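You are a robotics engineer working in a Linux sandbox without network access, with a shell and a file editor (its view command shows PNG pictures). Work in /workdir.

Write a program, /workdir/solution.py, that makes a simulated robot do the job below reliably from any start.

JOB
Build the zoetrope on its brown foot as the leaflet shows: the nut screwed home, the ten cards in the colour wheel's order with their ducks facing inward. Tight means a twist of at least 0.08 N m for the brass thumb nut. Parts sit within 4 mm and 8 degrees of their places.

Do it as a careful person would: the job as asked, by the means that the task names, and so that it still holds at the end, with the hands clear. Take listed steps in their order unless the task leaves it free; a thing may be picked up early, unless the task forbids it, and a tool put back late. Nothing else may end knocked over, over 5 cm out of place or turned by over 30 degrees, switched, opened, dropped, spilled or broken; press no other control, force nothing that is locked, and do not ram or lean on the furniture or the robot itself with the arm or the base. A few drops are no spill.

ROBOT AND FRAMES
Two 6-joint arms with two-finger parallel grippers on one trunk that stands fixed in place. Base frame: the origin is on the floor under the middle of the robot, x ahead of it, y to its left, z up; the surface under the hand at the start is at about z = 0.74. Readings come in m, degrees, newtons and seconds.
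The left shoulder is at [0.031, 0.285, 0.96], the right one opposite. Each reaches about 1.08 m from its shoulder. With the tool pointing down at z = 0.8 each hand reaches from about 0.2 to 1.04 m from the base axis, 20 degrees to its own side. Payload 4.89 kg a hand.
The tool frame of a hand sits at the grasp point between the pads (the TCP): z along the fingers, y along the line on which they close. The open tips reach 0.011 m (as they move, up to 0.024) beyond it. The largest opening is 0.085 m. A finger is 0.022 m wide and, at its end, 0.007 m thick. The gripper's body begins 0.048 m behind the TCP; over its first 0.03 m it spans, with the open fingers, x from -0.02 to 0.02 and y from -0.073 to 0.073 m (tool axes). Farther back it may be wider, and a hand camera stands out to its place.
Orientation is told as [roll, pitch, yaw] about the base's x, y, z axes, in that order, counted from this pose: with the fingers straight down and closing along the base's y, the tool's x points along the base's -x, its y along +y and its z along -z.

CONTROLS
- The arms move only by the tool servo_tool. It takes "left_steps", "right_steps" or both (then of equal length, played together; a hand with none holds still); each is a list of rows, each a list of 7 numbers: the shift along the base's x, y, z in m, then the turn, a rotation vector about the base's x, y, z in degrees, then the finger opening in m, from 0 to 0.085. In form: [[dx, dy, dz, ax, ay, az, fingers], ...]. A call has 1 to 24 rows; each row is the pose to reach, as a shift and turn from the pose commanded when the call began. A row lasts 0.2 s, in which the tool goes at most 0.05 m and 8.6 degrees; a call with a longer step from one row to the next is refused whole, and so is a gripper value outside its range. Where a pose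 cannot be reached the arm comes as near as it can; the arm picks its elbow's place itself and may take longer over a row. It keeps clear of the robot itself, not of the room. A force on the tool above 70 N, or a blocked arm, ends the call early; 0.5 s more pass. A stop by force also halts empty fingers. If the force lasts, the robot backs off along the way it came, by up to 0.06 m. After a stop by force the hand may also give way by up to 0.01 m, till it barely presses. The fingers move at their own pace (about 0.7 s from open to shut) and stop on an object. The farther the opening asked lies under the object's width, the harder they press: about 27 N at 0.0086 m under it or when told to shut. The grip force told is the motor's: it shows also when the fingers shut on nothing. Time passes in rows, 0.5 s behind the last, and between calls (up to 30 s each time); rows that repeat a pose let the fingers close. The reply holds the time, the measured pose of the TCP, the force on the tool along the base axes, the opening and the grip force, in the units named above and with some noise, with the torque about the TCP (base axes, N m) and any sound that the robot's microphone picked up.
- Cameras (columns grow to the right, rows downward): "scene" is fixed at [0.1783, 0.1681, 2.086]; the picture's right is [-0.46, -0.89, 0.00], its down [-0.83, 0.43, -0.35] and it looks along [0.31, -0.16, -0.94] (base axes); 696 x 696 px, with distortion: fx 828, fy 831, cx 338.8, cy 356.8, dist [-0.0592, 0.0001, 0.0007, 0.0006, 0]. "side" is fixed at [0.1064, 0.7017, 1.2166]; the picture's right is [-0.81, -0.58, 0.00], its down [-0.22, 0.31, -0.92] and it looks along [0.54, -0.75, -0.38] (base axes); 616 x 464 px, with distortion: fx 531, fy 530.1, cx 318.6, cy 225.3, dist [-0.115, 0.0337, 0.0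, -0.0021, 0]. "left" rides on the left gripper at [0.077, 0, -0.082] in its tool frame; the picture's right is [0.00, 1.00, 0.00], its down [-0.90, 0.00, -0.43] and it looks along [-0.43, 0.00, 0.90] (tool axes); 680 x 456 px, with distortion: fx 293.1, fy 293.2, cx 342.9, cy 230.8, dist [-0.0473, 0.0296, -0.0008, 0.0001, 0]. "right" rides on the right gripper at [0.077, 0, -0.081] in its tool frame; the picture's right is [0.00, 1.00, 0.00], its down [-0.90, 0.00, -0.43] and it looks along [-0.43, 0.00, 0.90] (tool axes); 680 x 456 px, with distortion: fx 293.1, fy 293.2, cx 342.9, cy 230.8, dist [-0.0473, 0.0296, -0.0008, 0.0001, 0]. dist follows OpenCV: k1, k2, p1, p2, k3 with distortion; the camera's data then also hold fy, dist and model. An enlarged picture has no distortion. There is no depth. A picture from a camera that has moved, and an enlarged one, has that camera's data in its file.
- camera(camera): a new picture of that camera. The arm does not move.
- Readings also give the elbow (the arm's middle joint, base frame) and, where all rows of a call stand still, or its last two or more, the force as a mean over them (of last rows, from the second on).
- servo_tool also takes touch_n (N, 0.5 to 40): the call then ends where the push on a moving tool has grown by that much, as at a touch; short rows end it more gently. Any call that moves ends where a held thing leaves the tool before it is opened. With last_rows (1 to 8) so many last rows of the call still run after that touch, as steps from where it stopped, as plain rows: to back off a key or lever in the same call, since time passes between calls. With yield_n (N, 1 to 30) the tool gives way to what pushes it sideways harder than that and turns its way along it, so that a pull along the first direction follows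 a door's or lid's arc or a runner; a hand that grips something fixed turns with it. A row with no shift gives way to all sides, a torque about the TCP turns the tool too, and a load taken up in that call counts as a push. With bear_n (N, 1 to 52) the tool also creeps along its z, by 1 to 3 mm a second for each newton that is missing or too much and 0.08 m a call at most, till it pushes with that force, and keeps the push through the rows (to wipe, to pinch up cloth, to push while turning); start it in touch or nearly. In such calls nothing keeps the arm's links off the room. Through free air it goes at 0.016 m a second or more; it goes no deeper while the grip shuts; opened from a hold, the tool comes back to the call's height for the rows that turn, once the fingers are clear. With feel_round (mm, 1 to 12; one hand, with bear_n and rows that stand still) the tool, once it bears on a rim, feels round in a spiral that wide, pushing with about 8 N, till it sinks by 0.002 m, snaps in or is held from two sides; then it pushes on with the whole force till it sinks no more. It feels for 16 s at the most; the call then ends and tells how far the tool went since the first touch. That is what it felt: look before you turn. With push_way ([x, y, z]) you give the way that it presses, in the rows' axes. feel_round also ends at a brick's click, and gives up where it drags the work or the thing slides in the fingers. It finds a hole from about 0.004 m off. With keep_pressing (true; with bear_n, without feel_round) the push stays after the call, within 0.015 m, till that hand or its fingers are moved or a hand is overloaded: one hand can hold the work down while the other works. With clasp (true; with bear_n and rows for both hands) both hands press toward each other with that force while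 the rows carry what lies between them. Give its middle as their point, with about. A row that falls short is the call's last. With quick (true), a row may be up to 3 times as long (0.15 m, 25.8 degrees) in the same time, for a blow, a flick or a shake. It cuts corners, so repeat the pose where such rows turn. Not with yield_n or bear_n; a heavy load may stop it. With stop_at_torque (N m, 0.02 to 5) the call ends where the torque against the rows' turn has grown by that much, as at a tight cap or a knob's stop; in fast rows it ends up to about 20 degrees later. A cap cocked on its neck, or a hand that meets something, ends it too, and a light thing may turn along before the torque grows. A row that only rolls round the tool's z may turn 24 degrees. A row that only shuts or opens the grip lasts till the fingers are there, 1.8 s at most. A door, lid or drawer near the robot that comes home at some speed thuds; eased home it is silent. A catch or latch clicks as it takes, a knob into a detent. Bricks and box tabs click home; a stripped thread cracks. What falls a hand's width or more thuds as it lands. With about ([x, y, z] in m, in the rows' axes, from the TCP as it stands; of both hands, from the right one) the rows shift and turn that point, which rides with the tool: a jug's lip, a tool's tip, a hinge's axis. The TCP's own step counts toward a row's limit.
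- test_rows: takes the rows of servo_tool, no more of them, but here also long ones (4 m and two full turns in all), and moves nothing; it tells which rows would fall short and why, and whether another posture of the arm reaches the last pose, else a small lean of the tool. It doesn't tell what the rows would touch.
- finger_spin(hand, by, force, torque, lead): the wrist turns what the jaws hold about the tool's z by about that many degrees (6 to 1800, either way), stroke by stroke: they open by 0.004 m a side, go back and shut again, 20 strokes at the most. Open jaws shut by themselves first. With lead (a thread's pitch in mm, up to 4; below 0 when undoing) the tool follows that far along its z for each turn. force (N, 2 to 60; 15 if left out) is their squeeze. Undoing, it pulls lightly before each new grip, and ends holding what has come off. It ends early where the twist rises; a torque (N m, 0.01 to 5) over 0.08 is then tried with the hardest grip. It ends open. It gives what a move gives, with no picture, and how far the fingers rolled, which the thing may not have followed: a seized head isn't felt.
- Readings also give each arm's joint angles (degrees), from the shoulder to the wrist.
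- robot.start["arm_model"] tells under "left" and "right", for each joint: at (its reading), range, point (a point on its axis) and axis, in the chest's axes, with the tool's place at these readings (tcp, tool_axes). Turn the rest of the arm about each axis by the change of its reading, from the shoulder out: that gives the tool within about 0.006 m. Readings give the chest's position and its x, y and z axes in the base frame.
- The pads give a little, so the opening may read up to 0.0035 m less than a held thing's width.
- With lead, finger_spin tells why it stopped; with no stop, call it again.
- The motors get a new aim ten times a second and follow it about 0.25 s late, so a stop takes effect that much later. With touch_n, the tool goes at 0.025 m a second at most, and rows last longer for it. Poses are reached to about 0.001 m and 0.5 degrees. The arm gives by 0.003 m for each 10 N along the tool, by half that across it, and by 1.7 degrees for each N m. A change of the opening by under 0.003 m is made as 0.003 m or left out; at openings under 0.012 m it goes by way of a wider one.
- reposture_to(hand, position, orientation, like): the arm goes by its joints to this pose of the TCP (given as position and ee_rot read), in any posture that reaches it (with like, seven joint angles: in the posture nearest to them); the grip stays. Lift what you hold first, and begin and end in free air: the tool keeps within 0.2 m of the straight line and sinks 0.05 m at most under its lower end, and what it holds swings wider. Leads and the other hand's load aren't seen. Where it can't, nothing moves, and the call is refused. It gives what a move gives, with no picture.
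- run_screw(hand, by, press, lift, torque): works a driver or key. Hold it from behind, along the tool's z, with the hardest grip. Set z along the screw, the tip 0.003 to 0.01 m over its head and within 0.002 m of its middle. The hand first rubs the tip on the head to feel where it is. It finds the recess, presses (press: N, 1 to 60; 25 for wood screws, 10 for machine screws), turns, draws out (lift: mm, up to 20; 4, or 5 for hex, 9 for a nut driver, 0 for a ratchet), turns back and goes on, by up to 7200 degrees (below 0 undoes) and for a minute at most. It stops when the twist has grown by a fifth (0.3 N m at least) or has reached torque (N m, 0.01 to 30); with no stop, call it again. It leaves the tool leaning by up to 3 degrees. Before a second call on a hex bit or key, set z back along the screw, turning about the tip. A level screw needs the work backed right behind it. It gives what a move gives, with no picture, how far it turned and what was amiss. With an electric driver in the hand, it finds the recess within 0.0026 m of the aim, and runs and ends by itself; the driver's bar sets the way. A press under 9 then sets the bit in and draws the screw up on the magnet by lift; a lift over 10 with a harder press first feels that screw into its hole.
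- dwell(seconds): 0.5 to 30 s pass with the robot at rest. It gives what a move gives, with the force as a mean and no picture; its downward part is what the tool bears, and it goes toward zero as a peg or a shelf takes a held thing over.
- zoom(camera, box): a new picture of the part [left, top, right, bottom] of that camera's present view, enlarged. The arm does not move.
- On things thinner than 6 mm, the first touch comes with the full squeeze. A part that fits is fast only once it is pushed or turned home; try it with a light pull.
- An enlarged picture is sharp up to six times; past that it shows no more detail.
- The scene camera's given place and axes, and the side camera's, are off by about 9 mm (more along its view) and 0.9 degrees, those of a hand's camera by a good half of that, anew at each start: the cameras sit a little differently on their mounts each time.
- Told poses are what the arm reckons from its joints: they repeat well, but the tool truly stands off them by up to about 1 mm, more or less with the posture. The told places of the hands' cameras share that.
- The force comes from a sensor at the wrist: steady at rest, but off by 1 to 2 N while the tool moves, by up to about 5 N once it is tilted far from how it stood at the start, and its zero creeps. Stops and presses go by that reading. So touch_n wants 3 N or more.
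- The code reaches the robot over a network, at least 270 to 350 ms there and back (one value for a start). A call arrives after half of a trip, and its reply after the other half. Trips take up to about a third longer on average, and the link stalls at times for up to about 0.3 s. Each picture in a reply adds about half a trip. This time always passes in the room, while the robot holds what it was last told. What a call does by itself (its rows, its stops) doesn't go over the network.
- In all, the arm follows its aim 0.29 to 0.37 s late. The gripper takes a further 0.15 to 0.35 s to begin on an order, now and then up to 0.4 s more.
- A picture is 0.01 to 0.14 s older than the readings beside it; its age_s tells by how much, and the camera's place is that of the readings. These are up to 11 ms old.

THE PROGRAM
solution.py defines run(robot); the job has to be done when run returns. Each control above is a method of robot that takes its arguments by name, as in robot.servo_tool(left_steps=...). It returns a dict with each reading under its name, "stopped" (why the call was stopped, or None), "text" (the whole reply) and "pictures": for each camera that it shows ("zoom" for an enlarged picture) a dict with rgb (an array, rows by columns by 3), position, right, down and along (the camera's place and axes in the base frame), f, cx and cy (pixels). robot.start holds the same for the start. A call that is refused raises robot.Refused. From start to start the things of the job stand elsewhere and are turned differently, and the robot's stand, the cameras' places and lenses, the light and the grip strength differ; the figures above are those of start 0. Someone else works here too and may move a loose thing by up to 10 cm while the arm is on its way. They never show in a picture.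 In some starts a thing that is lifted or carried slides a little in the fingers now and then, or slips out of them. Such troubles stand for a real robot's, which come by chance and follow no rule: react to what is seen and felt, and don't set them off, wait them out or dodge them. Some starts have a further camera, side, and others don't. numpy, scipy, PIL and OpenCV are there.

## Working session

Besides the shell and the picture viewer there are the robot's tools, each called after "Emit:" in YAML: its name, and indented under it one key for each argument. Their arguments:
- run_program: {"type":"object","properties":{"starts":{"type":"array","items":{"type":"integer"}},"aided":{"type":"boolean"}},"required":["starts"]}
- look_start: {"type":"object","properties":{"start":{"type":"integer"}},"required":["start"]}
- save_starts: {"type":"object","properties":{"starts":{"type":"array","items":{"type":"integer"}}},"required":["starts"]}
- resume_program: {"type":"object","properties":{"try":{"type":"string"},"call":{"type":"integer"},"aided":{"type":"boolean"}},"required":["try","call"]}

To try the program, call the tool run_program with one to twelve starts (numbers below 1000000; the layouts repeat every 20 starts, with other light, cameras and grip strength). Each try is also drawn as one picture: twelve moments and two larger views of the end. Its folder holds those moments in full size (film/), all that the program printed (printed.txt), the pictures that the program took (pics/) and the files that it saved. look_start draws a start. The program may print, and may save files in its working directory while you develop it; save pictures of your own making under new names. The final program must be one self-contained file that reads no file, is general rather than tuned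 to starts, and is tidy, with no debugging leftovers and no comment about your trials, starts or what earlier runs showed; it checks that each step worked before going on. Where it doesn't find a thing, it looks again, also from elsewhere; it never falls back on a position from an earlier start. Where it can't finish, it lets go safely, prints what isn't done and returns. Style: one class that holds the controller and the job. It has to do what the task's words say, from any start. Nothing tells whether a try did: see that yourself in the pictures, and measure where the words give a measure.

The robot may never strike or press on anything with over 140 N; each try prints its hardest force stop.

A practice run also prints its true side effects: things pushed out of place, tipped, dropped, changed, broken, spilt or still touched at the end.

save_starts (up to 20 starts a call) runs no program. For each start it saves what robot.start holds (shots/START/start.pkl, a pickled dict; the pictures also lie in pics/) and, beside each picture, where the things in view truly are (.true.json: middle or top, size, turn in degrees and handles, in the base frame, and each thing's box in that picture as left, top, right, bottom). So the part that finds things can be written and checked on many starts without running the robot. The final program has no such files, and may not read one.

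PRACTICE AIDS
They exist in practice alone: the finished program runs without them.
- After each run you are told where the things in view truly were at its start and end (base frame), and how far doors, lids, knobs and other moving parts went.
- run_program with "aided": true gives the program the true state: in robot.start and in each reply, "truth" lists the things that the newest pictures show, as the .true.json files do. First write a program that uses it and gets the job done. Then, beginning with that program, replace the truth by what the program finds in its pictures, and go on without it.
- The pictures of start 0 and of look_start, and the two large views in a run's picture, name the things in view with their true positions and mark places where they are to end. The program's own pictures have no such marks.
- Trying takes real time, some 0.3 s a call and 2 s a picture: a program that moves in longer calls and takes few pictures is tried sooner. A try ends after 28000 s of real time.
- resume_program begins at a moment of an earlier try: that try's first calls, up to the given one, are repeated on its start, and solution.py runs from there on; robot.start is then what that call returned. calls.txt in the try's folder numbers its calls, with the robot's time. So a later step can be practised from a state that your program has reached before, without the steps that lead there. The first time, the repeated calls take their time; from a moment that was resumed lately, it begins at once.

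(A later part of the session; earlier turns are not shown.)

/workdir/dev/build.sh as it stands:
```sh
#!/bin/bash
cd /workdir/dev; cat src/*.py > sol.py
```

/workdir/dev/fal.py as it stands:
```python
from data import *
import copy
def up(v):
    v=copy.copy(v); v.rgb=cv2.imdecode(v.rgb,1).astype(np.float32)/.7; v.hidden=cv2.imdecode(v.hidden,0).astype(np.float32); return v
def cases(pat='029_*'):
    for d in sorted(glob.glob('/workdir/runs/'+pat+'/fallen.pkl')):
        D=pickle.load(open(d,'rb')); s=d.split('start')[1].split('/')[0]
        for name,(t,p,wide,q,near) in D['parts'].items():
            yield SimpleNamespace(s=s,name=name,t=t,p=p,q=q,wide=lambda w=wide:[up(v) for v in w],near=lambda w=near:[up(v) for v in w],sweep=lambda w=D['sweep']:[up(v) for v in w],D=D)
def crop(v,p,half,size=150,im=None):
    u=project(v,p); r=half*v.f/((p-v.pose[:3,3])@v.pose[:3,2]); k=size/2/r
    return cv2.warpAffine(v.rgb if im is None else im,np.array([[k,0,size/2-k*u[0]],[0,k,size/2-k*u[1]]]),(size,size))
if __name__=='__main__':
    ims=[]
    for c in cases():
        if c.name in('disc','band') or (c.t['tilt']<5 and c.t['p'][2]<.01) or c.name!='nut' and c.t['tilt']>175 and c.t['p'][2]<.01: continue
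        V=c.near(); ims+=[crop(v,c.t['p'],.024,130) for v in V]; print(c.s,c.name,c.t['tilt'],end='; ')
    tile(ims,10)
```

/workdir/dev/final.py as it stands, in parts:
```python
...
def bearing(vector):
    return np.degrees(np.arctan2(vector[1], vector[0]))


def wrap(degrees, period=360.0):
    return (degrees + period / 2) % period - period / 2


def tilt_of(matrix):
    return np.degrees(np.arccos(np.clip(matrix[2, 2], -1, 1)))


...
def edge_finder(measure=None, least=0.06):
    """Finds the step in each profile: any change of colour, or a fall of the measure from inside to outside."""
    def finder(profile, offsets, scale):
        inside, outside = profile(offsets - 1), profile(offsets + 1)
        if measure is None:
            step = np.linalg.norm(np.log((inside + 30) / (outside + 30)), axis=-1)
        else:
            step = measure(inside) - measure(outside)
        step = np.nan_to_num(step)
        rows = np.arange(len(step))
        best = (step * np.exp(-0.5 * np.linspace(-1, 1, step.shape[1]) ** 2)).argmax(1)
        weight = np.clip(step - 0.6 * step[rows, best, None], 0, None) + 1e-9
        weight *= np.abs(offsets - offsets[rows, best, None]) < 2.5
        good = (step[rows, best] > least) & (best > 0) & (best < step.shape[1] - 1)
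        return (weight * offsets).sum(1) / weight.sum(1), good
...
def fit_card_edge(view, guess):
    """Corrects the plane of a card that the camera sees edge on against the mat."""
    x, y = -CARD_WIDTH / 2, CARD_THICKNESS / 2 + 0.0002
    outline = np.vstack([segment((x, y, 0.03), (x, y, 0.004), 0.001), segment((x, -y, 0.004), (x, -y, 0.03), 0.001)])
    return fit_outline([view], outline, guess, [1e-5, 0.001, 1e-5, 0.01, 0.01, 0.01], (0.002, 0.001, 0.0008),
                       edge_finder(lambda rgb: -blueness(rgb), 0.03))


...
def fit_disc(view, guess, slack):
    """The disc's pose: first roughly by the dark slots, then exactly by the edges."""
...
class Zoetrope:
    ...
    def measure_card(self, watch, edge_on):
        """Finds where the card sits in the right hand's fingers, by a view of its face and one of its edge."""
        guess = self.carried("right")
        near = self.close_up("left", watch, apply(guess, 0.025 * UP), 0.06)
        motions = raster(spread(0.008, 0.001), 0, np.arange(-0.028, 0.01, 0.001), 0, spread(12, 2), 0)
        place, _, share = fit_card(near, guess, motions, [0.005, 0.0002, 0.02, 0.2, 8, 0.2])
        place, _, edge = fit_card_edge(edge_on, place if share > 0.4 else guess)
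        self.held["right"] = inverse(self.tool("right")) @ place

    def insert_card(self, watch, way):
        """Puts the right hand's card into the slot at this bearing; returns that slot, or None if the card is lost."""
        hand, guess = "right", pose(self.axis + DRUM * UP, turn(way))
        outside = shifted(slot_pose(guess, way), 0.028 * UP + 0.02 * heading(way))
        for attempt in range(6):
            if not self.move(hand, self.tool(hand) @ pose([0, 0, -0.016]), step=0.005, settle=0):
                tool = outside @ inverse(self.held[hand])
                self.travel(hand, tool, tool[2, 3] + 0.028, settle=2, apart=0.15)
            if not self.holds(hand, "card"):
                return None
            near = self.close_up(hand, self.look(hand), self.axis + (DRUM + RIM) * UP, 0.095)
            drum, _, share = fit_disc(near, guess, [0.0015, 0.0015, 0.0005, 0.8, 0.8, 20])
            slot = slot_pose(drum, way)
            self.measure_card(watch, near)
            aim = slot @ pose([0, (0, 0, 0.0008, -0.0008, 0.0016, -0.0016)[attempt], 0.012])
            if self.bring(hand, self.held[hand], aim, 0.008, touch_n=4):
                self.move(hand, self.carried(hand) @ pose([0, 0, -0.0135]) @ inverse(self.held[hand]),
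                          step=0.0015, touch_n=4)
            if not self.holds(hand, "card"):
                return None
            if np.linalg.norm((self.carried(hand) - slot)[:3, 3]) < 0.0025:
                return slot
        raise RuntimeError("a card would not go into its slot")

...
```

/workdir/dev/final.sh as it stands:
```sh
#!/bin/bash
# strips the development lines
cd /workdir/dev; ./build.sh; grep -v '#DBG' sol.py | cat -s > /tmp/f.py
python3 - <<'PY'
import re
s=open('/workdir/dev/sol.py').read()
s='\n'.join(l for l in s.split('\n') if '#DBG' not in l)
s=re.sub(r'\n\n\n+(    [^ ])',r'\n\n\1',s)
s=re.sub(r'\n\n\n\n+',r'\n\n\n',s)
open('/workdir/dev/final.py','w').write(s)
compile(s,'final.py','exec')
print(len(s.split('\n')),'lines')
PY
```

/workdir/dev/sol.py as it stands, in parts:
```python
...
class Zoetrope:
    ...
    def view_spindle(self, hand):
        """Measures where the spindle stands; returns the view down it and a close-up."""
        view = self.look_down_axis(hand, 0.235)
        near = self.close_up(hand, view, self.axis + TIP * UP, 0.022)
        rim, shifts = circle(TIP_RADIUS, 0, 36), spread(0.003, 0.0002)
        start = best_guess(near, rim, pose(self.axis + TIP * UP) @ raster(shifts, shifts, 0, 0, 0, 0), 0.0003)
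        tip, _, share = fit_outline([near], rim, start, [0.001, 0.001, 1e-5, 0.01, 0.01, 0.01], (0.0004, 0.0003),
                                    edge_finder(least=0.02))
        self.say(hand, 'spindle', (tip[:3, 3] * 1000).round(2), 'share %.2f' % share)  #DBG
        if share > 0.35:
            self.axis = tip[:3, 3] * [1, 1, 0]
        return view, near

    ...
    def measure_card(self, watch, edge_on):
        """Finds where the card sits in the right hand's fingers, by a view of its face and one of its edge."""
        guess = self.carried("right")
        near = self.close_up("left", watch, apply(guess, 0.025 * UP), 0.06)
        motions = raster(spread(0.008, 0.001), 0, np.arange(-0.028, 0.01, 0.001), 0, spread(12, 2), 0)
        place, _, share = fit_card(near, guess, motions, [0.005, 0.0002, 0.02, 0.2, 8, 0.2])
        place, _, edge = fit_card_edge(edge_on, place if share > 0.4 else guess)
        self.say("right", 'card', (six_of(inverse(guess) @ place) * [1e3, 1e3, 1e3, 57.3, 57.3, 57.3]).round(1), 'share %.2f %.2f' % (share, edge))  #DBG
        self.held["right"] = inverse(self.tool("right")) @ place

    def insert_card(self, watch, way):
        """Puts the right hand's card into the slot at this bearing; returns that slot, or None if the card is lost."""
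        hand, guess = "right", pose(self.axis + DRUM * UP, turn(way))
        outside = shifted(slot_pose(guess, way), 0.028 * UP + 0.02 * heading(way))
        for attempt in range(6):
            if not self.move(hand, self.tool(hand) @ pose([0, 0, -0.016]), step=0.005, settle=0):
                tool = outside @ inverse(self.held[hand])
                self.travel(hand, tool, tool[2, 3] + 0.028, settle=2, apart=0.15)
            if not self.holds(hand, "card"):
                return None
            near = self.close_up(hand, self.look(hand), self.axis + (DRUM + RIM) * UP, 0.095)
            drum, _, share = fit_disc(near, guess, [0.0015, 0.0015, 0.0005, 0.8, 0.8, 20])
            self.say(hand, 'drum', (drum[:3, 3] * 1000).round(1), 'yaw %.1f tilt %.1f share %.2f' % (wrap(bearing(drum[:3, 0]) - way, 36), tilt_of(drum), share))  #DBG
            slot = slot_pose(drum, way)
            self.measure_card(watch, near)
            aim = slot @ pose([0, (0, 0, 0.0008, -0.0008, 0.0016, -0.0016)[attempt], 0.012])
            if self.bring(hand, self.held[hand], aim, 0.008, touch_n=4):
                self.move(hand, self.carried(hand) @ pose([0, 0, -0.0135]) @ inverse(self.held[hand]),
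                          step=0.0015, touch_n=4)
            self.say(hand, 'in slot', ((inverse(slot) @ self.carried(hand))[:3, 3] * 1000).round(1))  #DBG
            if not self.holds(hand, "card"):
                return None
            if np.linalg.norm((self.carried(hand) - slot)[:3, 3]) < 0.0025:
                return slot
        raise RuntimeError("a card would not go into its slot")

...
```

```bash
cd /workdir/dev && cat > /tmp/unused.py <<'EOF'
import ast,re,sys,builtins,symtable
src=open('final.py').read(); t=ast.parse(src)
names=set()
for n in ast.walk(t):
    if isinstance(n,ast.Name) and isinstance(n.ctx,ast.Load): names.add(n.id)
attrs={n.attr for n in ast.walk(t) if isinstance(n,ast.Attribute) and isinstance(n.ctx,ast.Load)}
top=set()
for n in t.body:
    if isinstance(n,(ast.FunctionDef,ast.ClassDef)): top.add(n.name)
    elif isinstance(n,ast.Assign):
        for x in ast.walk(n.targets[0]):
            if isinstance(x,ast.Name): top.add(x.id)
    elif isinstance(n,(ast.Import,ast.ImportFrom)):
        for a in n.names: top.add(a.asname or a.name)
print('unused top',top-names)
cls=[n for n in t.body if isinstance(n,ast.ClassDef)][0]
meths={m.name for m in cls.body if isinstance(m,ast.FunctionDef)}
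print('unused methods',meths-attrs)
selfattrs={n.attr for n in ast.walk(cls) if isinstance(n,ast.Attribute) and isinstance(n.value,ast.Name) and n.value.id=='self'}
stored={n.attr for n in ast.walk(cls) if isinstance(n,ast.Attribute) and isinstance(n.value,ast.Name) and n.value.id=='self' and isinstance(n.ctx,ast.Store)}
print('undefined self attrs',selfattrs-meths-stored)
def walk(tab):
    for s in tab.get_symbols():
        if s.is_global() and s.is_referenced() and s.get_name() not in top and not hasattr(builtins,s.get_name()): print('undefined',tab.get_name(),s.get_name())
    for c in tab.get_children(): walk(c)
walk(symtable.symtable(src,'f','exec'))
for f in ast.walk(t):
    if isinstance(f,ast.FunctionDef):
        st={n.id for n in ast.walk(f) if isinstance(n,ast.Name) and isinstance(n.ctx,ast.Store)}|{a.arg for a in f.args.args}
        ld={n.id for n in ast.walk(f) if isinstance(n,ast.Name) and isinstance(n.ctx,ast.Load)}
        u=st-ld-{'_','self'}
        if u: print('unused locals',f.name,u)
EOF
python3 /tmp/unused.py; cat wrap030.py; echo -----; cat wrap021.py | head -80; cat sr.sh showr.sh
```

```text
unused top {'run'}
unused methods {'__init__'}
undefined self attrs set()
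unused locals finder {'scale'}
unused locals measure_card {'edge'}
unused locals insert_card {'share'}
import sys, traceback, pickle, copy
sys.path.insert(0,'/workdir/dev')
from sol030 import *
from harness import Rec, Dropper
np.set_printoptions(precision=4,suppress=True,linewidth=200,legacy='1.25')
NAMES=dict(bead='bearing bead',disc='drum disc',washer='thick washer',nut='brass thumb nut',band='drum band')
class Z(Zoetrope):
    drops=dict(bead=2,disc=2,washer=2,nut=2,band=3)
    def C(self):
        C=np.array(self.robot.truth['zoetrope foot']['centre'])-self.axis; C[2]=.756; return C
    def true(self,name):
        t=self.robot.truth.get(NAMES[name]); return t and ((np.array(t['centre'])-self.C())*1000).round().tolist()+[t['tilt']]
    def take(self,hand,name,*a):
        self.arm=name; return super().take(hand,name,*a)
    def grip(self,hand,name,*a):
        ok=super().grip(hand,name,*a); arm,self.arm=getattr(self,'arm',None),None
        if ok and arm and self.drops.get(name):
            self.drops={**self.drops,name:self.drops[name]-1}; self.dropper.hand=hand; self.dropper.left=int(self.rng.integers(5,19)); print('ARM',name,self.dropper.left)
        return ok
    def set_fingers(self,hand,opening):
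        self.dropper.left=None; super().set_fingers(hand,opening)
    def measure(self,hand,name,near):
        p=super().measure(hand,name,near); print('   TRUE',name,self.true(name)); return p
    def search_part(self,name,*a):
        p=super().search_part(name,*a); print('   TRUE',name,self.true(name)); return p
    def note(self,*a): pass
    def mount_part(self,name):
        h=super().mount_part(name); print('MOUNTED',name,self.true(name)); return h
def run(robot):
    keep=sys.stdout; sys.stdout=open('dbg.txt','w',buffering=1); msg='ok'
    d=Dropper(robot); r=Rec(d); z=Z(r); z.dropper=d; z.rng=np.random.default_rng(int(abs(r.start['left_position'][0])*1e6+abs(r.start['right_position'][1])*1e4))
    try: z.run()
    except Exception as e: traceback.print_exc(file=sys.stdout); msg=repr(e)
    r.save(); sys.stdout=keep; print(msg, z.done[-1:])
-----
import sys, traceback, pickle, copy
sys.path.insert(0,'/workdir/dev')
from sol021 import *
from harness import Rec, Dropper
np.set_printoptions(precision=4,suppress=True,linewidth=200,legacy='1.25')
NAMES=dict(bead='bearing bead',disc='drum disc',washer='thick washer',nut='brass thumb nut',band='drum band')
def pk(v):
    v=copy.copy(v); v.rgb=v.rgb.astype(np.uint8); v.hidden=v.hidden.astype(np.uint8); return v
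class Z(Zoetrope):
    def C(self):
        C=np.array(self.robot.truth['zoetrope foot']['centre'])-self.axis; C[2]=.756; return C
    def true(self,colour):
        T=[{**t,'p':np.array(t['centre'])-self.C()} for t in self.robot.now if t['name']==NAMES.get(colour,'picture card')]
        if colour in NAMES: return T[0] if T else None
        return T[list(COLOURS).index(colour)] if len(T)==10 else None
    def note(self,colour,views,point,place,share):
        t=self.true(colour); self.looks+=1
        if self.looks>14: raise RuntimeError('too long')
        if t is None: print('FOUND ?',(place[:3,3]*1000).round(),share); return
        print('FOUND',self.robot.k,colour,'err %.1f share %.2f'%(np.linalg.norm(t['p']-place[:3,3])*1e3,share),(t['p']*1000).round(),t['yaw'],t['tilt'])
        pickle.dump((colour,point,[pk(v) for v in views],t,dict(self.rack),dict(self.standing),self.axis,dict(self.board),self.mount),self.f); self.f.flush()
    def build(self):
        self.set_up(); self.read_rack()
        self.travel("right", self.within_reach("right", tool_pose([0.09, -0.2, 0.23])))
        self.survey.append(self.look("right")); self.take_stock(); self.view_spindle("right")
        for name in ("bead","disc"):
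            self.mount_part(name); self.done.append(name)
        order=['red']+[str(c) for c in self.rng.permutation(list(COLOURS)[1:])]; first=int(self.rng.integers(1,5))
        way=self.next_slot("right",order); watch=self.watch_from("left")
        for i,colour in enumerate(order[:first+4]):
            n=len(self.standing); self.looks=0
            if not self.take_card(colour): print('no card',colour); return
            if i>=first: self.dropper.hand="right"; self.dropper.left=int(self.rng.integers(8,26))
            if self.set_card(colour,watch,way,False): way=STATION; continue
            self.next_slot("right",order)
            if len(self.standing)<=i:
                self.recover_card(colour); self.view_spindle("left")
                way=self.next_slot("left",order); watch=self.watch_from("left"); ok=self.set_card(colour,watch,way,False); t=self.true(colour); print('RECOVERED',colour,ok,t and ((t['p']*1000).round(),t['tilt'],round(wrap(t['yaw']+90-bearing(t['p']-self.axis)))))
                if not ok: return
            way=self.next_slot("right",order); watch=self.watch_from("left")
def run(robot):
    keep=sys.stdout; sys.stdout=open('dbg.txt','w',buffering=1); msg='ok'
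    d=Dropper(robot); r=Rec(d); z=Z(r); z.dropper=d; z.rng=np.random.default_rng(int(abs(r.start['left_position'][0])*1e6+abs(r.start['right_position'][1])*1e4)); z.f=open('found.pkl','wb')
    try: z.run()
    except Exception as e: traceback.print_exc(file=sys.stdout); msg=repr(e)
    r.save(); sys.stdout=keep; print(msg, z.done[-1:])
#!/bin/bash
for s in "$@"; do ./showr.sh $s | grep -v -e 'INJECTED' -e 'measure.*share [01].[06-9]' -e 'on spindle.*share 0.[0-2]' -e '^plan.*clear [1-9][0-9]\.' -e tight -e MOUNTED -e 'band held' -e '^$' -e 'search.*share [0-9.]*$' | sed 's/ \[[0-9. ]*\]  TRUE [a-z]*/ T/; s/  TRUE [a-z]*/ T/; s/\.0,/,/g' | cut -c1-110; done
#!/bin/bash
for d in "$@"; do echo == $d; grep -v -e '^   cand' -e 'drum scores' -e brought -e '^   seen' -e ' drum \[-[0-9. -]*\] yaw' -e ' standing ' -e 'in slot' -e 'r card \[' -e 'gripped' -e ' spindle \[' -e lowered -e '^rack' -e '^wheel' -e ' held [a-z]* \[' -e SOUND -e 'ways' -e '^ARM' /workdir/runs/$d/dbg.txt | awk '/^plan/{p=$0; next} {if(p)print p; p=""; print}' | sed 's/ | tcp.*//; s/np.float64//g; s/stopped in row [0-9]* ([a-z]* hand)://; s/the force on the tool changed[^[]*/touch /; s/; the commanded[^[]*/ /; s/array//; s/^\[[0-9]* \([0-9]*\)s\]/\1/; s/  */ /g' | awk '/TRUE/{printf " %s",$0; next}{printf "\n%s",$0}' | cut -c1-150; echo; done
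```

```bash
cd /workdir/dev && cat > /tmp/e.py <<'EOF'
import os; os.chdir('/workdir/dev')
P,S,R,J=['src/%s.py'%n for n in ('a_parts','a_search','b_robot','c_job')]
def rep(f,a,b):
    s=open(f).read(); assert s.count(a)==1,(f,a,s.count(a)); open(f,'w').write(s.replace(a,b))
rep(J,"        place, _, edge = fit_card_edge(edge_on, place if share > 0.4 else guess)\n","        place = fit_card_edge(edge_on, place if share > 0.4 else guess)[0]\n")
rep(J,"'share %.2f %.2f' % (share, edge))","'share %.2f' % share)")
rep(J,"            drum, _, share = fit_disc(near, guess, [0.0015, 0.0015, 0.0005, 0.8, 0.8, 20])\n","            drum = fit_disc(near, guess, [0.0015, 0.0015, 0.0005, 0.8, 0.8, 20])[0]\n")
rep(J,"'yaw %.1f tilt %.1f share %.2f' % (wrap(bearing(drum[:3, 0]) - way, 36), tilt_of(drum), share))","'yaw %.1f tilt %.1f' % (wrap(bearing(drum[:3, 0]) - way, 36), tilt_of(drum)))")
rep(P,"    def finder(profile, offsets, scale):\n","    def finder(profile, offsets, _scale):\n")
EOF
python3 /tmp/e.py && ./final.sh && python3 /tmp/unused.py && cp final.py /workdir/solution.py && cp final.py final_032.py && grep -n "open(\|import\|DBG" /workdir/solution.py
```

```text
2006 lines
unused top {'run'}
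unused methods {'__init__'}
undefined self attrs set()
unused locals finder {'_scale'}
7:from functools import partial
8:from itertools import product
9:from types import SimpleNamespace
11:import cv2
12:import numpy as np
13:from scipy.ndimage import uniform_filter
14:from scipy.optimize import least_squares, linear_sum_assignment
15:from scipy.spatial import cKDTree
16:from scipy.spatial.transform import Rotation
```

Emit:
run_program:
  starts: [3003,3018,3025,3044,3067,3090]
  aided: false

```text
start 3003: the program ran to its end; ended at 874 s after 432 calls; force stops 0; side effects: none; picture: runs/032_start3003/film.png
truly, at the start (base frame, m): bearing bead middle [0.911, 0.109, 0.763], turned -45.0 degrees; drum disc middle [0.71, 0.18, 0.776], turned -90.0 degrees; picture card middle [0.83, -0.19, 0.796], turned -90.0 degrees; picture card middle [0.68, -0.31, 0.796], turned -90.0 degrees; picture card middle [0.83, -0.31, 0.796], turned -90.0 degrees; picture card middle [0.68, -0.19, 0.796], turned -90.0 degrees; picture card middle [0.755, -0.28, 0.796], turned -90.0 degrees; picture card middle [0.755, -0.16, 0.796], turned -90.0 degrees; picture card middle [0.83, -0.25, 0.796], turned -90.0 degrees; picture card middle [0.68, -0.25, 0.796], turned -90.0 degrees; picture card middle [0.755, -0.22, 0.796], turned -90.0 degrees; picture card middle [0.755, -0.34, 0.796], turned -90.0 degrees; drum band middle [0.958, 0.313, 0.766], turned -32.0 degrees; thick washer middle [0.881, -0.217, 0.76], turned 27.0 degrees; brass thumb nut middle [0.841, 0.06, 0.763], turned 72.0 degrees; zoetrope foot middle [0.72, -0.015, 0.807], turned -90.0 degrees
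truly, at the end (base frame, m): bearing bead middle [0.721, -0.015, 0.789], turned 0.0 degrees; drum disc middle [0.72, -0.015, 0.816], turned -143.0 degrees; picture card middle [0.682, -0.069, 0.836], turned 145.0 degrees; picture card middle [0.658, -0.036, 0.836], turned 109.0 degrees; picture card middle [0.657, 0.005, 0.836], turned 73.0 degrees; picture card middle [0.681, 0.038, 0.836], turned 37.0 degrees; picture card middle [0.72, 0.051, 0.836], turned 0.0 degrees; picture card middle [0.759, 0.039, 0.836], turned -35.0 degrees; picture card middle [0.781, 0.006, 0.836], turned -71.0 degrees; picture card middle [0.783, -0.035, 0.836], turned -107.0 degrees; picture card middle [0.759, -0.066, 0.836], turned -143.0 degrees; picture card middle [0.721, -0.081, 0.836], turned -179.0 degrees; drum band middle [0.722, -0.013, 0.823], turned -102.0 degrees; thick washer middle [0.72, -0.015, 0.84], turned -8.0 degrees; brass thumb nut middle [0.72, -0.015, 0.852], turned -5.0 degrees; orange t-shirt middle [0.794, 0.557, 0.778], its own corners (two of the hem, then the upper outer ends) [[0.75, 0.572, 0.745], [0.805, 0.575, 0.745], [0.893, 0.576, 0.745], [0.749, 0.505, 0.745]], the middle of its top edge [0.824, 0.555, 0.801], 19% lying open
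The zoetrope is built.

start 3018: the program ran to its end; ended at 1472 s after 695 calls; force stops 0; side effects: none; picture: runs/032_start3018/film.png
truly, at the start (base frame, m): bearing bead middle [0.951, 0.074, 0.763], turned -139.0 degrees; drum disc middle [0.657, 0.133, 0.775], turned -98.0 degrees; picture card middle [0.88, -0.24, 0.796], turned -90.0 degrees; picture card middle [0.73, -0.36, 0.796], turned -90.0 degrees; picture card middle [0.88, -0.36, 0.796], turned -90.0 degrees; picture card middle [0.73, -0.24, 0.796], turned -90.0 degrees; picture card middle [0.805, -0.33, 0.796], turned -90.0 degrees; picture card middle [0.805, -0.21, 0.796], turned -90.0 degrees; picture card middle [0.88, -0.3, 0.796], turned -90.0 degrees; picture card middle [0.73, -0.3, 0.796], turned -90.0 degrees; picture card middle [0.805, -0.27, 0.796], turned -90.0 degrees; picture card middle [0.805, -0.39, 0.796], turned -90.0 degrees; drum band middle [0.98, 0.261, 0.768], turned 65.0 degrees; thick washer middle [0.9, 0.081, 0.76], turned 88.0 degrees; brass thumb nut middle [0.915, -0.14, 0.763], turned 139.0 degrees; zoetrope foot middle [0.77, -0.065, 0.807], turned -90.0 degrees
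truly, at the end (base frame, m): bearing bead middle [0.77, -0.065, 0.789], turned -102.0 degrees; drum disc middle [0.77, -0.065, 0.816], turned -144.0 degrees; picture card middle [0.731, -0.118, 0.836], turned 144.0 degrees; picture card middle [0.707, -0.085, 0.836], turned 108.0 degrees; picture card middle [0.707, -0.044, 0.836], turned 72.0 degrees; picture card middle [0.731, -0.012, 0.836], turned 36.0 degrees; picture card middle [0.77, -0.001, 0.836], turned 0.0 degrees; picture card middle [0.808, -0.012, 0.836], turned -36.0 degrees; picture card middle [0.833, -0.045, 0.836], turned -72.0 degrees; picture card middle [0.832, -0.086, 0.836], turned -108.0 degrees; picture card middle [0.807, -0.117, 0.836], turned -144.0 degrees; picture card middle [0.769, -0.131, 0.836], turned 180.0 degrees; drum band middle [0.77, -0.062, 0.823], turned 1.0 degrees; thick washer middle [0.77, -0.065, 0.84], turned 64.0 degrees; brass thumb nut middle [0.77, -0.065, 0.852], turned 141.0 degrees; orange t-shirt middle [0.844, 0.507, 0.778], its own corners (two of the hem, then the upper outer ends) [[0.8, 0.522, 0.745], [0.855, 0.525, 0.745], [0.943, 0.526, 0.745], [0.799, 0.455, 0.745]], the middle of its top edge [0.874, 0.505, 0.801], 19% lying open
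The zoetrope is built.

start 3025: the program ran to its end; ended at 977 s after 485 calls; force stops 0; side effects: none; picture: runs/032_start3025/film.png
truly, at the start (base frame, m): bearing bead middle [0.838, -0.018, 0.763], turned -64.0 degrees; drum disc middle [0.677, 0.066, 0.776], turned 99.0 degrees; picture card middle [0.83, -0.29, 0.796], turned -90.0 degrees; picture card middle [0.68, -0.41, 0.796], turned -90.0 degrees; picture card middle [0.83, -0.41, 0.796], turned -90.0 degrees; picture card middle [0.68, -0.29, 0.796], turned -90.0 degrees; picture card middle [0.755, -0.38, 0.796], turned -90.0 degrees; picture card middle [0.755, -0.26, 0.796], turned -90.0 degrees; picture card middle [0.83, -0.35, 0.796], turned -90.0 degrees; picture card middle [0.68, -0.35, 0.796], turned -90.0 degrees; picture card middle [0.755, -0.32, 0.796], turned -90.0 degrees; picture card middle [0.755, -0.44, 0.796], turned -90.0 degrees; drum band middle [0.928, 0.227, 0.765], turned 142.0 degrees; thick washer middle [0.923, 0.0, 0.76], turned -156.0 degrees; brass thumb nut middle [0.931, -0.084, 0.763], turned -41.0 degrees; zoetrope foot middle [0.72, -0.115, 0.807], turned -90.0 degrees
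truly, at the end (base frame, m): bearing bead middle [0.721, -0.114, 0.789], turned 3.0 degrees; drum disc middle [0.72, -0.114, 0.816], turned 36.0 degrees; picture card middle [0.681, -0.167, 0.836], turned 144.0 degrees; picture card middle [0.659, -0.134, 0.836], turned 108.0 degrees; picture card middle [0.657, -0.094, 0.836], turned 72.0 degrees; picture card middle [0.682, -0.061, 0.836], turned 36.0 degrees; picture card middle [0.72, -0.048, 0.836], turned 0.0 degrees; picture card middle [0.758, -0.063, 0.836], turned -36.0 degrees; picture card middle [0.783, -0.094, 0.836], turned -72.0 degrees; picture card middle [0.783, -0.135, 0.836], turned -108.0 degrees; picture card middle [0.759, -0.168, 0.836], turned -144.0 degrees; picture card middle [0.72, -0.18, 0.836], turned 179.0 degrees; drum band middle [0.722, -0.112, 0.823], turned 55.0 degrees; thick washer middle [0.72, -0.114, 0.84], turned 142.0 degrees; brass thumb nut middle [0.72, -0.114, 0.852], turned -34.0 degrees; orange t-shirt middle [0.794, 0.457, 0.778], its own corners (two of the hem, then the upper outer ends) [[0.75, 0.472, 0.745], [0.805, 0.475, 0.745], [0.893, 0.476, 0.745], [0.749, 0.406, 0.745]], the middle of its top edge [0.823, 0.455, 0.801], 19% lying open
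The zoetrope is built.

start 3044: the program ran to its end; ended at 892 s after 426 calls; force stops 0; side effects: none; picture: runs/032_start3044/film.png
truly, at the start (base frame, m): bearing bead middle [0.869, 0.232, 0.763], turned 66.0 degrees; drum disc middle [0.667, 0.287, 0.776], turned 12.0 degrees; picture card middle [0.83, -0.09, 0.796], turned -90.0 degrees; picture card middle [0.68, -0.21, 0.796], turned -90.0 degrees; picture card middle [0.83, -0.21, 0.796], turned -90.0 degrees; picture card middle [0.68, -0.09, 0.796], turned -90.0 degrees; picture card middle [0.755, -0.18, 0.796], turned -90.0 degrees; picture card middle [0.755, -0.06, 0.796], turned -90.0 degrees; picture card middle [0.83, -0.15, 0.796], turned -90.0 degrees; picture card middle [0.68, -0.15, 0.796], turned -90.0 degrees; picture card middle [0.755, -0.12, 0.796], turned -90.0 degrees; picture card middle [0.755, -0.24, 0.796], turned -90.0 degrees; drum band middle [0.891, 0.417, 0.768], turned 103.0 degrees; thick washer middle [0.933, -0.035, 0.76], turned -43.0 degrees; brass thumb nut middle [0.927, 0.159, 0.763], turned -84.0 degrees; zoetrope foot middle [0.72, 0.085, 0.807], turned -90.0 degrees
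truly, at the end (base frame, m): bearing bead middle [0.721, 0.085, 0.789], turned 55.0 degrees; drum disc middle [0.721, 0.085, 0.816], turned -36.0 degrees; picture card middle [0.682, 0.032, 0.836], turned 144.0 degrees; picture card middle [0.658, 0.065, 0.836], turned 108.0 degrees; picture card middle [0.658, 0.106, 0.836], turned 72.0 degrees; picture card middle [0.681, 0.139, 0.836], turned 36.0 degrees; picture card middle [0.72, 0.151, 0.836], turned 0.0 degrees; picture card middle [0.759, 0.139, 0.836], turned -35.0 degrees; picture card middle [0.783, 0.106, 0.836], turned -72.0 degrees; picture card middle [0.782, 0.066, 0.836], turned -108.0 degrees; picture card middle [0.76, 0.032, 0.836], turned -144.0 degrees; picture card middle [0.721, 0.021, 0.836], turned -180.0 degrees; drum band middle [0.721, 0.088, 0.823], turned 42.0 degrees; thick washer middle [0.72, 0.085, 0.84], turned -36.0 degrees; brass thumb nut middle [0.72, 0.085, 0.852], turned -80.0 degrees; orange t-shirt middle [0.794, 0.657, 0.778], its own corners (two of the hem, then the upper outer ends) [[0.75, 0.672, 0.745], [0.805, 0.675, 0.745], [0.893, 0.676, 0.745], [0.749, 0.606, 0.745]], the middle of its top edge [0.823, 0.655, 0.801], 19% lying open
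The zoetrope is built.

start 3067: the program ran to its end; ended at 902 s after 449 calls; force stops 0; side effects: none; picture: runs/032_start3067/film.png
truly, at the start (base frame, m): bearing bead middle [0.692, 0.1, 0.763], turned -4.0 degrees; drum disc middle [0.522, 0.244, 0.776], turned 101.0 degrees; picture card middle [0.68, -0.14, 0.796], turned -90.0 degrees; picture card middle [0.53, -0.26, 0.796], turned -90.0 degrees; picture card middle [0.68, -0.26, 0.796], turned -90.0 degrees; picture card middle [0.53, -0.14, 0.796], turned -90.0 degrees; picture card middle [0.605, -0.23, 0.796], turned -90.0 degrees; picture card middle [0.605, -0.11, 0.796], turned -90.0 degrees; picture card middle [0.68, -0.2, 0.796], turned -90.0 degrees; picture card middle [0.53, -0.2, 0.796], turned -90.0 degrees; picture card middle [0.605, -0.17, 0.796], turned -90.0 degrees; picture card middle [0.605, -0.29, 0.796], turned -90.0 degrees; drum band middle [0.776, 0.368, 0.767], turned -136.0 degrees; thick washer middle [0.66, -0.028, 0.76], turned 3.0 degrees; brass thumb nut middle [0.676, 0.182, 0.763], turned -80.0 degrees; zoetrope foot middle [0.57, 0.035, 0.807], turned -90.0 degrees
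truly, at the end (base frame, m): bearing bead middle [0.57, 0.035, 0.789], turned 116.0 degrees; drum disc middle [0.57, 0.036, 0.816], turned 37.0 degrees; picture card middle [0.532, -0.017, 0.836], turned 144.0 degrees; picture card middle [0.507, 0.015, 0.836], turned 109.0 degrees; picture card middle [0.506, 0.055, 0.836], turned 73.0 degrees; picture card middle [0.53, 0.089, 0.836], turned 36.0 degrees; picture card middle [0.569, 0.102, 0.836], turned 0.0 degrees; picture card middle [0.608, 0.089, 0.836], turned -35.0 degrees; picture card middle [0.632, 0.057, 0.836], turned -71.0 degrees; picture card middle [0.631, 0.016, 0.836], turned -107.0 degrees; picture card middle [0.609, -0.017, 0.836], turned -143.0 degrees; picture card middle [0.57, -0.03, 0.836], turned 180.0 degrees; drum band middle [0.571, 0.038, 0.823], turned -116.0 degrees; thick washer middle [0.57, 0.035, 0.84], turned -170.0 degrees; brass thumb nut middle [0.57, 0.035, 0.852], turned -82.0 degrees; orange t-shirt middle [0.644, 0.607, 0.778], its own corners (two of the hem, then the upper outer ends) [[0.6, 0.622, 0.745], [0.655, 0.625, 0.745], [0.743, 0.626, 0.745], [0.599, 0.555, 0.745]], the middle of its top edge [0.674, 0.605, 0.801], 19% lying open
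The zoetrope is built.

start 3090: the program ran to its end; ended at 867 s after 427 calls; force stops 0; side effects: none; picture: runs/032_start3090/film.png
truly, at the start (base frame, m): bearing bead middle [0.925, 0.077, 0.763], turned 65.0 degrees; drum disc middle [0.654, 0.111, 0.776], turned 156.0 degrees; picture card middle [0.83, -0.24, 0.796], turned -90.0 degrees; picture card middle [0.68, -0.36, 0.796], turned -90.0 degrees; picture card middle [0.83, -0.36, 0.796], turned -90.0 degrees; picture card middle [0.68, -0.24, 0.796], turned -90.0 degrees; picture card middle [0.755, -0.33, 0.796], turned -90.0 degrees; picture card middle [0.755, -0.21, 0.796], turned -90.0 degrees; picture card middle [0.83, -0.3, 0.796], turned -90.0 degrees; picture card middle [0.68, -0.3, 0.796], turned -90.0 degrees; picture card middle [0.755, -0.27, 0.796], turned -90.0 degrees; picture card middle [0.755, -0.39, 0.796], turned -90.0 degrees; drum band middle [0.9, 0.256, 0.768], turned -13.0 degrees; thick washer middle [0.935, -0.242, 0.76], turned -62.0 degrees; brass thumb nut middle [0.934, 0.012, 0.763], turned -85.0 degrees; zoetrope foot middle [0.72, -0.065, 0.807], turned -90.0 degrees
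truly, at the end (base frame, m): bearing bead middle [0.72, -0.066, 0.789], turned 125.0 degrees; drum disc middle [0.719, -0.066, 0.816], turned 108.0 degrees; picture card middle [0.681, -0.119, 0.836], turned 144.0 degrees; picture card middle [0.657, -0.086, 0.836], turned 108.0 degrees; picture card middle [0.656, -0.045, 0.836], turned 72.0 degrees; picture card middle [0.68, -0.012, 0.836], turned 36.0 degrees; picture card middle [0.719, 0.001, 0.836], turned 0.0 degrees; picture card middle [0.758, -0.012, 0.836], turned -36.0 degrees; picture card middle [0.782, -0.045, 0.836], turned -72.0 degrees; picture card middle [0.78, -0.085, 0.836], turned -108.0 degrees; picture card middle [0.757, -0.117, 0.836], turned -144.0 degrees; picture card middle [0.72, -0.132, 0.836], turned -180.0 degrees; drum band middle [0.72, -0.064, 0.823], turned -83.0 degrees; thick washer middle [0.719, -0.066, 0.84], turned -92.0 degrees; brass thumb nut middle [0.719, -0.066, 0.852], turned -96.0 degrees; orange t-shirt middle [0.794, 0.507, 0.778], its own corners (two of the hem, then the upper outer ends) [[0.75, 0.522, 0.745], [0.805, 0.525, 0.745], [0.893, 0.526, 0.745], [0.749, 0.455, 0.745]], the middle of its top edge [0.824, 0.505, 0.801], 19% lying open
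The zoetrope is built.
```

View /workdir/runs/032_start3018/film.png

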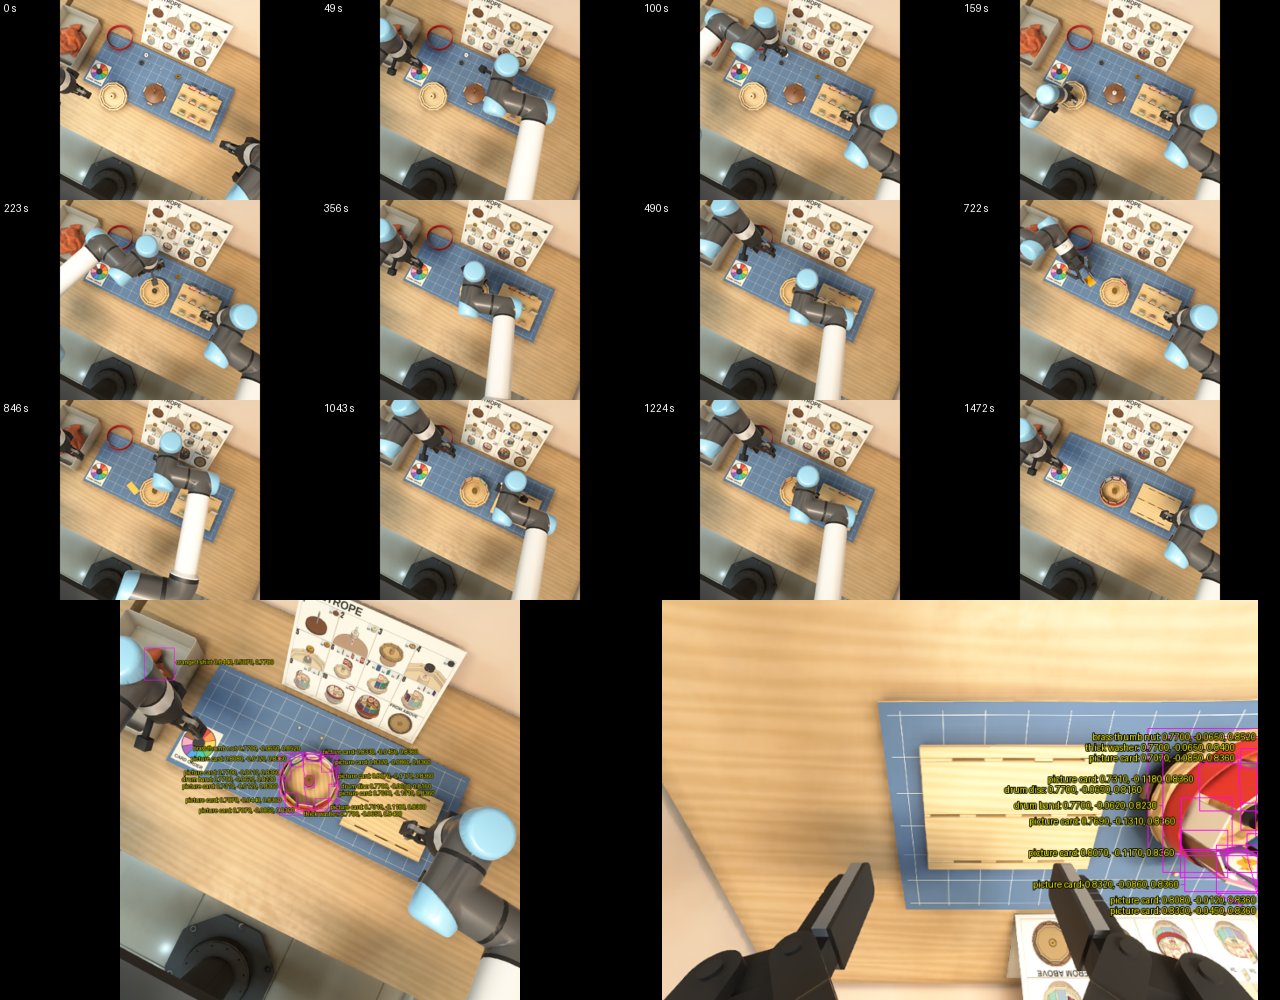

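```bash
cd /workdir/runs; ls 032_start3018 ; for d in 032_*; do echo $d; grep -i -c "thud" $d/calls.txt; done; head -5 032_start3018/calls.txt | cut -c1-300; cat /workdir/dev/bands.py
```

```text
calls.txt
film
film.png
pics
printed.txt
solution.py
032_start3003
0
032_start3018
0
032_start3025
0
032_start3044
0
032_start3067
0
032_start3090
0
1 2.4 s servo_tool
2 4.8 s servo_tool
3 5.2 s zoom
4 8.1 s servo_tool
5 8.4 s zoom
from fal import *
def bands():
    out=[]
    for d in sorted(glob.glob('/workdir/runs/03*/searches.pkl')):
        for name,point,half,V,t,*rest in pickle.load(open(d,'rb')):
            if name=='band' and t and np.linalg.norm(np.array(t[:2])/1e3-point[:2])<.13: out.append(SimpleNamespace(s=d.split('start')[1][:4],p=point,half=half,V=lambda w=V:[up(v) for v in w],t=np.array(t[:3])/1e3,tilt=t[3]))
    for c in cases():
        if c.name=='band': out+=[SimpleNamespace(s=c.s,p=p,half=0,V=V,t=c.t['p'],tilt=c.t['tilt']) for V,p in ((c.wide,c.p),(c.near,c.q))]
    return out
if __name__=='__main__':
    B=[b for b in bands() if 50<b.tilt<130]; ims=[]
    for b in (B[0],B[-1]):
        V=b.V(); ims+=[small(v.rgb,.3) for v in V]+[small(likeness(v.rgb,'band')*255,.3) for v in V]
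    tile(ims,5)
```

```bash
cd /workdir/runs/032_start3018; awk '$2>470 && $2<620' calls.txt | tr '\n' ';' | sed 's/ s servo_tool/m/g; s/ s zoom/Z/g'; echo; ls pics | wc -l; ls pics | grep png | sed -n '60,130p' | tr '\n' ' '; cat /workdir/dev/harness.py; cat /workdir/dev/mont.py
```

```text
211 470.4m;212 473.3m;213 473.6Z;214 475.6m;215 480.7m;216 481.1Z;217 481.6Z;218 482.1Z;219 484.8m;220 486.4m;221 488.0m;222 489.6m;223 491.2m;224 494.2m;225 497.9m;226 499.8m;227 501.5m;228 501.9Z;229 505.6m;230 506.0Z;231 508.9m;232 510.9m;233 512.7m;234 517.6m;235 517.9Z;236 518.5Z;237 519.0Z;238 521.6m;239 523.2m;240 524.9m;241 527.9m;242 531.3m;243 533.1m;244 534.9m;245 535.2Z;246 539.4m;247 539.7Z;248 542.9m;249 544.9m;250 546.7m;251 549.7m;252 551.7m;253 554.1m;254 558.5m;255 558.8Z;256 559.4Z;257 563.2m;258 563.6Z;259 564.2Z;260 568.0m;261 568.3Z;262 568.9Z;263 572.7m;264 573.0Z;265 573.5Z;266 577.3m;267 577.7Z;268 578.2Z;269 582.0m;270 582.3Z;271 582.9Z;272 589.9m;273 590.2Z;274 590.8Z;275 594.6m;276 594.9Z;277 595.5Z;278 599.2m;279 599.6Z;280 600.1Z;281 603.9m;282 604.2Z;283 604.8Z;284 608.5m;285 608.9Z;286 609.4Z;
502
250_zoom.png 254_zoom.png 257_zoom.png 258_zoom.png 259_zoom.png 270_zoom.png 272_zoom.png 278_zoom.png 279_zoom.png 280_zoom.png 288_zoom.png 290_zoom.png 299_zoom.png 300_zoom.png 302_zoom.png 303_zoom.png 305_zoom.png 306_zoom.png 308_zoom.png 309_zoom.png 312_zoom.png 313_zoom.png 315_zoom.png 316_zoom.png 318_zoom.png 319_zoom.png 321_zoom.png 322_zoom.png 324_zoom.png 325_zoom.png 327_zoom.png 328_zoom.png 331_zoom.png 332_zoom.png 334_zoom.png 347_zoom.png 348_zoom.png 350_zoom.png 351_zoom.png 353_zoom.png 354_zoom.png 356_zoom.png 357_zoom.png 359_zoom.png 360_zoom.png 364_zoom.png 377_zoom.png 378_zoom.png 380_zoom.png 381_zoom.png 383_zoom.png 384_zoom.png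 386_zoom.png 387_zoom.png 389_zoom.png 390_zoom.png 394_zoom.png 395_zoom.png 397_zoom.png 398_zoom.png 400_zoom.png 401_zoom.png 403_zoom.png 404_zoom.png 406_zoom.png 407_zoom.png 410_zoom.png 411_zoom.png 413_zoom.png 414_zoom.png 417_zoom.png import pickle, time, os, glob, json, numpy as np, cv2
def read_log(path):
    out=[]
    with open(path,'rb') as f:
        while True:
            try: e=pickle.load(f)
            except EOFError: return out
            if isinstance(e,list): return e
            out.append(e)
class Rec:
    """records replies; optionally replays the first n of an earlier log, then goes live"""
    def __init__(s,robot=None,replay=None,n=None,out='log.pkl'):
        s.r=robot; s.f=open(out,'wb') if robot is not None else None; s.k=0; s.t0=time.time()
        s.old=read_log(replay) if replay else None
        s.n=n if n is not None else (len(s.old)-1 if s.old else 0)
        s.start=s.unpack(s.old[0][2]) if s.old else robot.start
        s.put(s.old[0] if s.old else ('start',{},s.pack(s.start))); s.truth={}; s.note(s.start)
        s.Refused=robot.Refused if robot is not None else type('Refused',(Exception,),{})
    def put(s,e):
        if s.f: pickle.dump(e,s.f); s.f.flush()
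    def note(s,r):
        s.now=r.get('truth') or []
        for t in s.now: s.truth[t['name']]=t
        if s.f and s.k>s.n and any(w in r.get('text','') for w in('sound','heard','thud','crack','click')): print('SOUND',s.k,r['text'][-160:].replace('\n','|'))
    def pack(s,r):
        r=dict(r); r['pictures']={k:{**P,'rgb':cv2.imencode('.png',np.ascontiguousarray(P['rgb']),[cv2.IMWRITE_PNG_COMPRESSION,1])[1]} for k,P in (r.get('pictures') or {}).items()}; return r
    @staticmethod
    def unpack(r):
        r=dict(r); r['pictures']={k:{**P,'rgb':cv2.imdecode(P['rgb'],1)} for k,P in r['pictures'].items()}; return r
    def __getattr__(s,name):
        if name.startswith('__'): raise AttributeError(name)
        def f(**k):
            s.k+=1
            if s.old and s.k<=s.n:
                e=s.old[s.k]
                if e[0]!=name: raise EOFError(f'replay diverged at {s.k}: {e[0]} recorded, {name} asked')
                s.put(e); r=s.unpack(e[2])
            elif s.r is None: raise EOFError('end of log')
            else:
                r=getattr(s.r,name)(**k); s.put((name,k,s.pack(r)))
            s.note(r); return r
        return f
    def save(s):
        s.f.close(); print('real %.0f calls %d'%(time.time()-s.t0,s.k))
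class Dropper:
    """lets go of the held thing after so many further rows, as a slip would"""
    def __init__(s,robot): s.r=robot; s.start=robot.start; s.Refused=robot.Refused; s.left=None; s.w={}
    def __getattr__(s,name): return getattr(s.r,name)
    def servo_tool(s,**k):
        h='left' if 'left_steps' in k else 'right'; rows=k[h+'_steps']
        if s.left is not None and s.hand==h and rows[0][6]<s.w[h]:
            if s.left<len(rows):
                n=s.left; s.left=None; rows=rows+[rows[-1]]*3; grip=rows[0][6]
                rows=rows[:n]+[r[:6]+[max(.013,s.w[h]+.008)] for r in rows[n:n+3]]
                s.r.servo_tool(**{h+'_steps':rows[:24]}); r=dict(s.r.servo_tool(**{h+'_steps':[[0]*6+[grip]]*5})); r['stopped']='INJECTED drop'; s.w[h]=r[h+'_grip_width']; return r
            s.left-=len(rows)
        r=s.r.servo_tool(**k); s.w[h]=r[h+'_grip_width']; return r
import sys, cv2, numpy as np
# usage: mont.py out cols scale files...
out,cols,scale=sys.argv[1],int(sys.argv[2]),float(sys.argv[3])
ims=[cv2.imread(f) for f in sys.argv[4:]]
ims=[cv2.resize(i,None,fx=scale,fy=scale,interpolation=cv2.INTER_AREA if scale<1 else cv2.INTER_CUBIC) for i in ims]
h=max(i.shape[0] for i in ims); w=max(i.shape[1] for i in ims)
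rows=(len(ims)+cols-1)//cols
M=np.zeros((rows*h,cols*w,3),np.uint8)
for k,i in enumerate(ims):
    i=i.copy(); cv2.putText(i,sys.argv[4+k].split('/')[-1][:-4],(4,14),0,0.45,(0,0,255),1)
    M[k//cols*h:k//cols*h+i.shape[0],k%cols*w:k%cols*w+i.shape[1]]=i
cv2.imwrite(out,M)
```

```bash
cd /workdir/runs/032_start3018/pics; python3 /workdir/dev/mont.py /workdir/dev/m.jpg 4 0.45 250_zoom.png 254_zoom.png 257_zoom.png 258_zoom.png 259_zoom.png 270_zoom.png 272_zoom.png 278_zoom.png 279_zoom.png 280_zoom.png 288_zoom.png 290_zoom.png 299_zoom.png 312_zoom.png 313_zoom.png 319_zoom.png; cat 290_zoom.json | head -30
```

```text
{"position": [0.8786, -0.4375, 0.9504], "right": [-1.0, 0.0017, 0.0029], "down": [0.0028, 0.9028, 0.43], "along": [-0.0019, 0.43, -0.9028], "f": 287.6, "cx": 342.6, "cy": 230.0, "age_s": 0.048}
```

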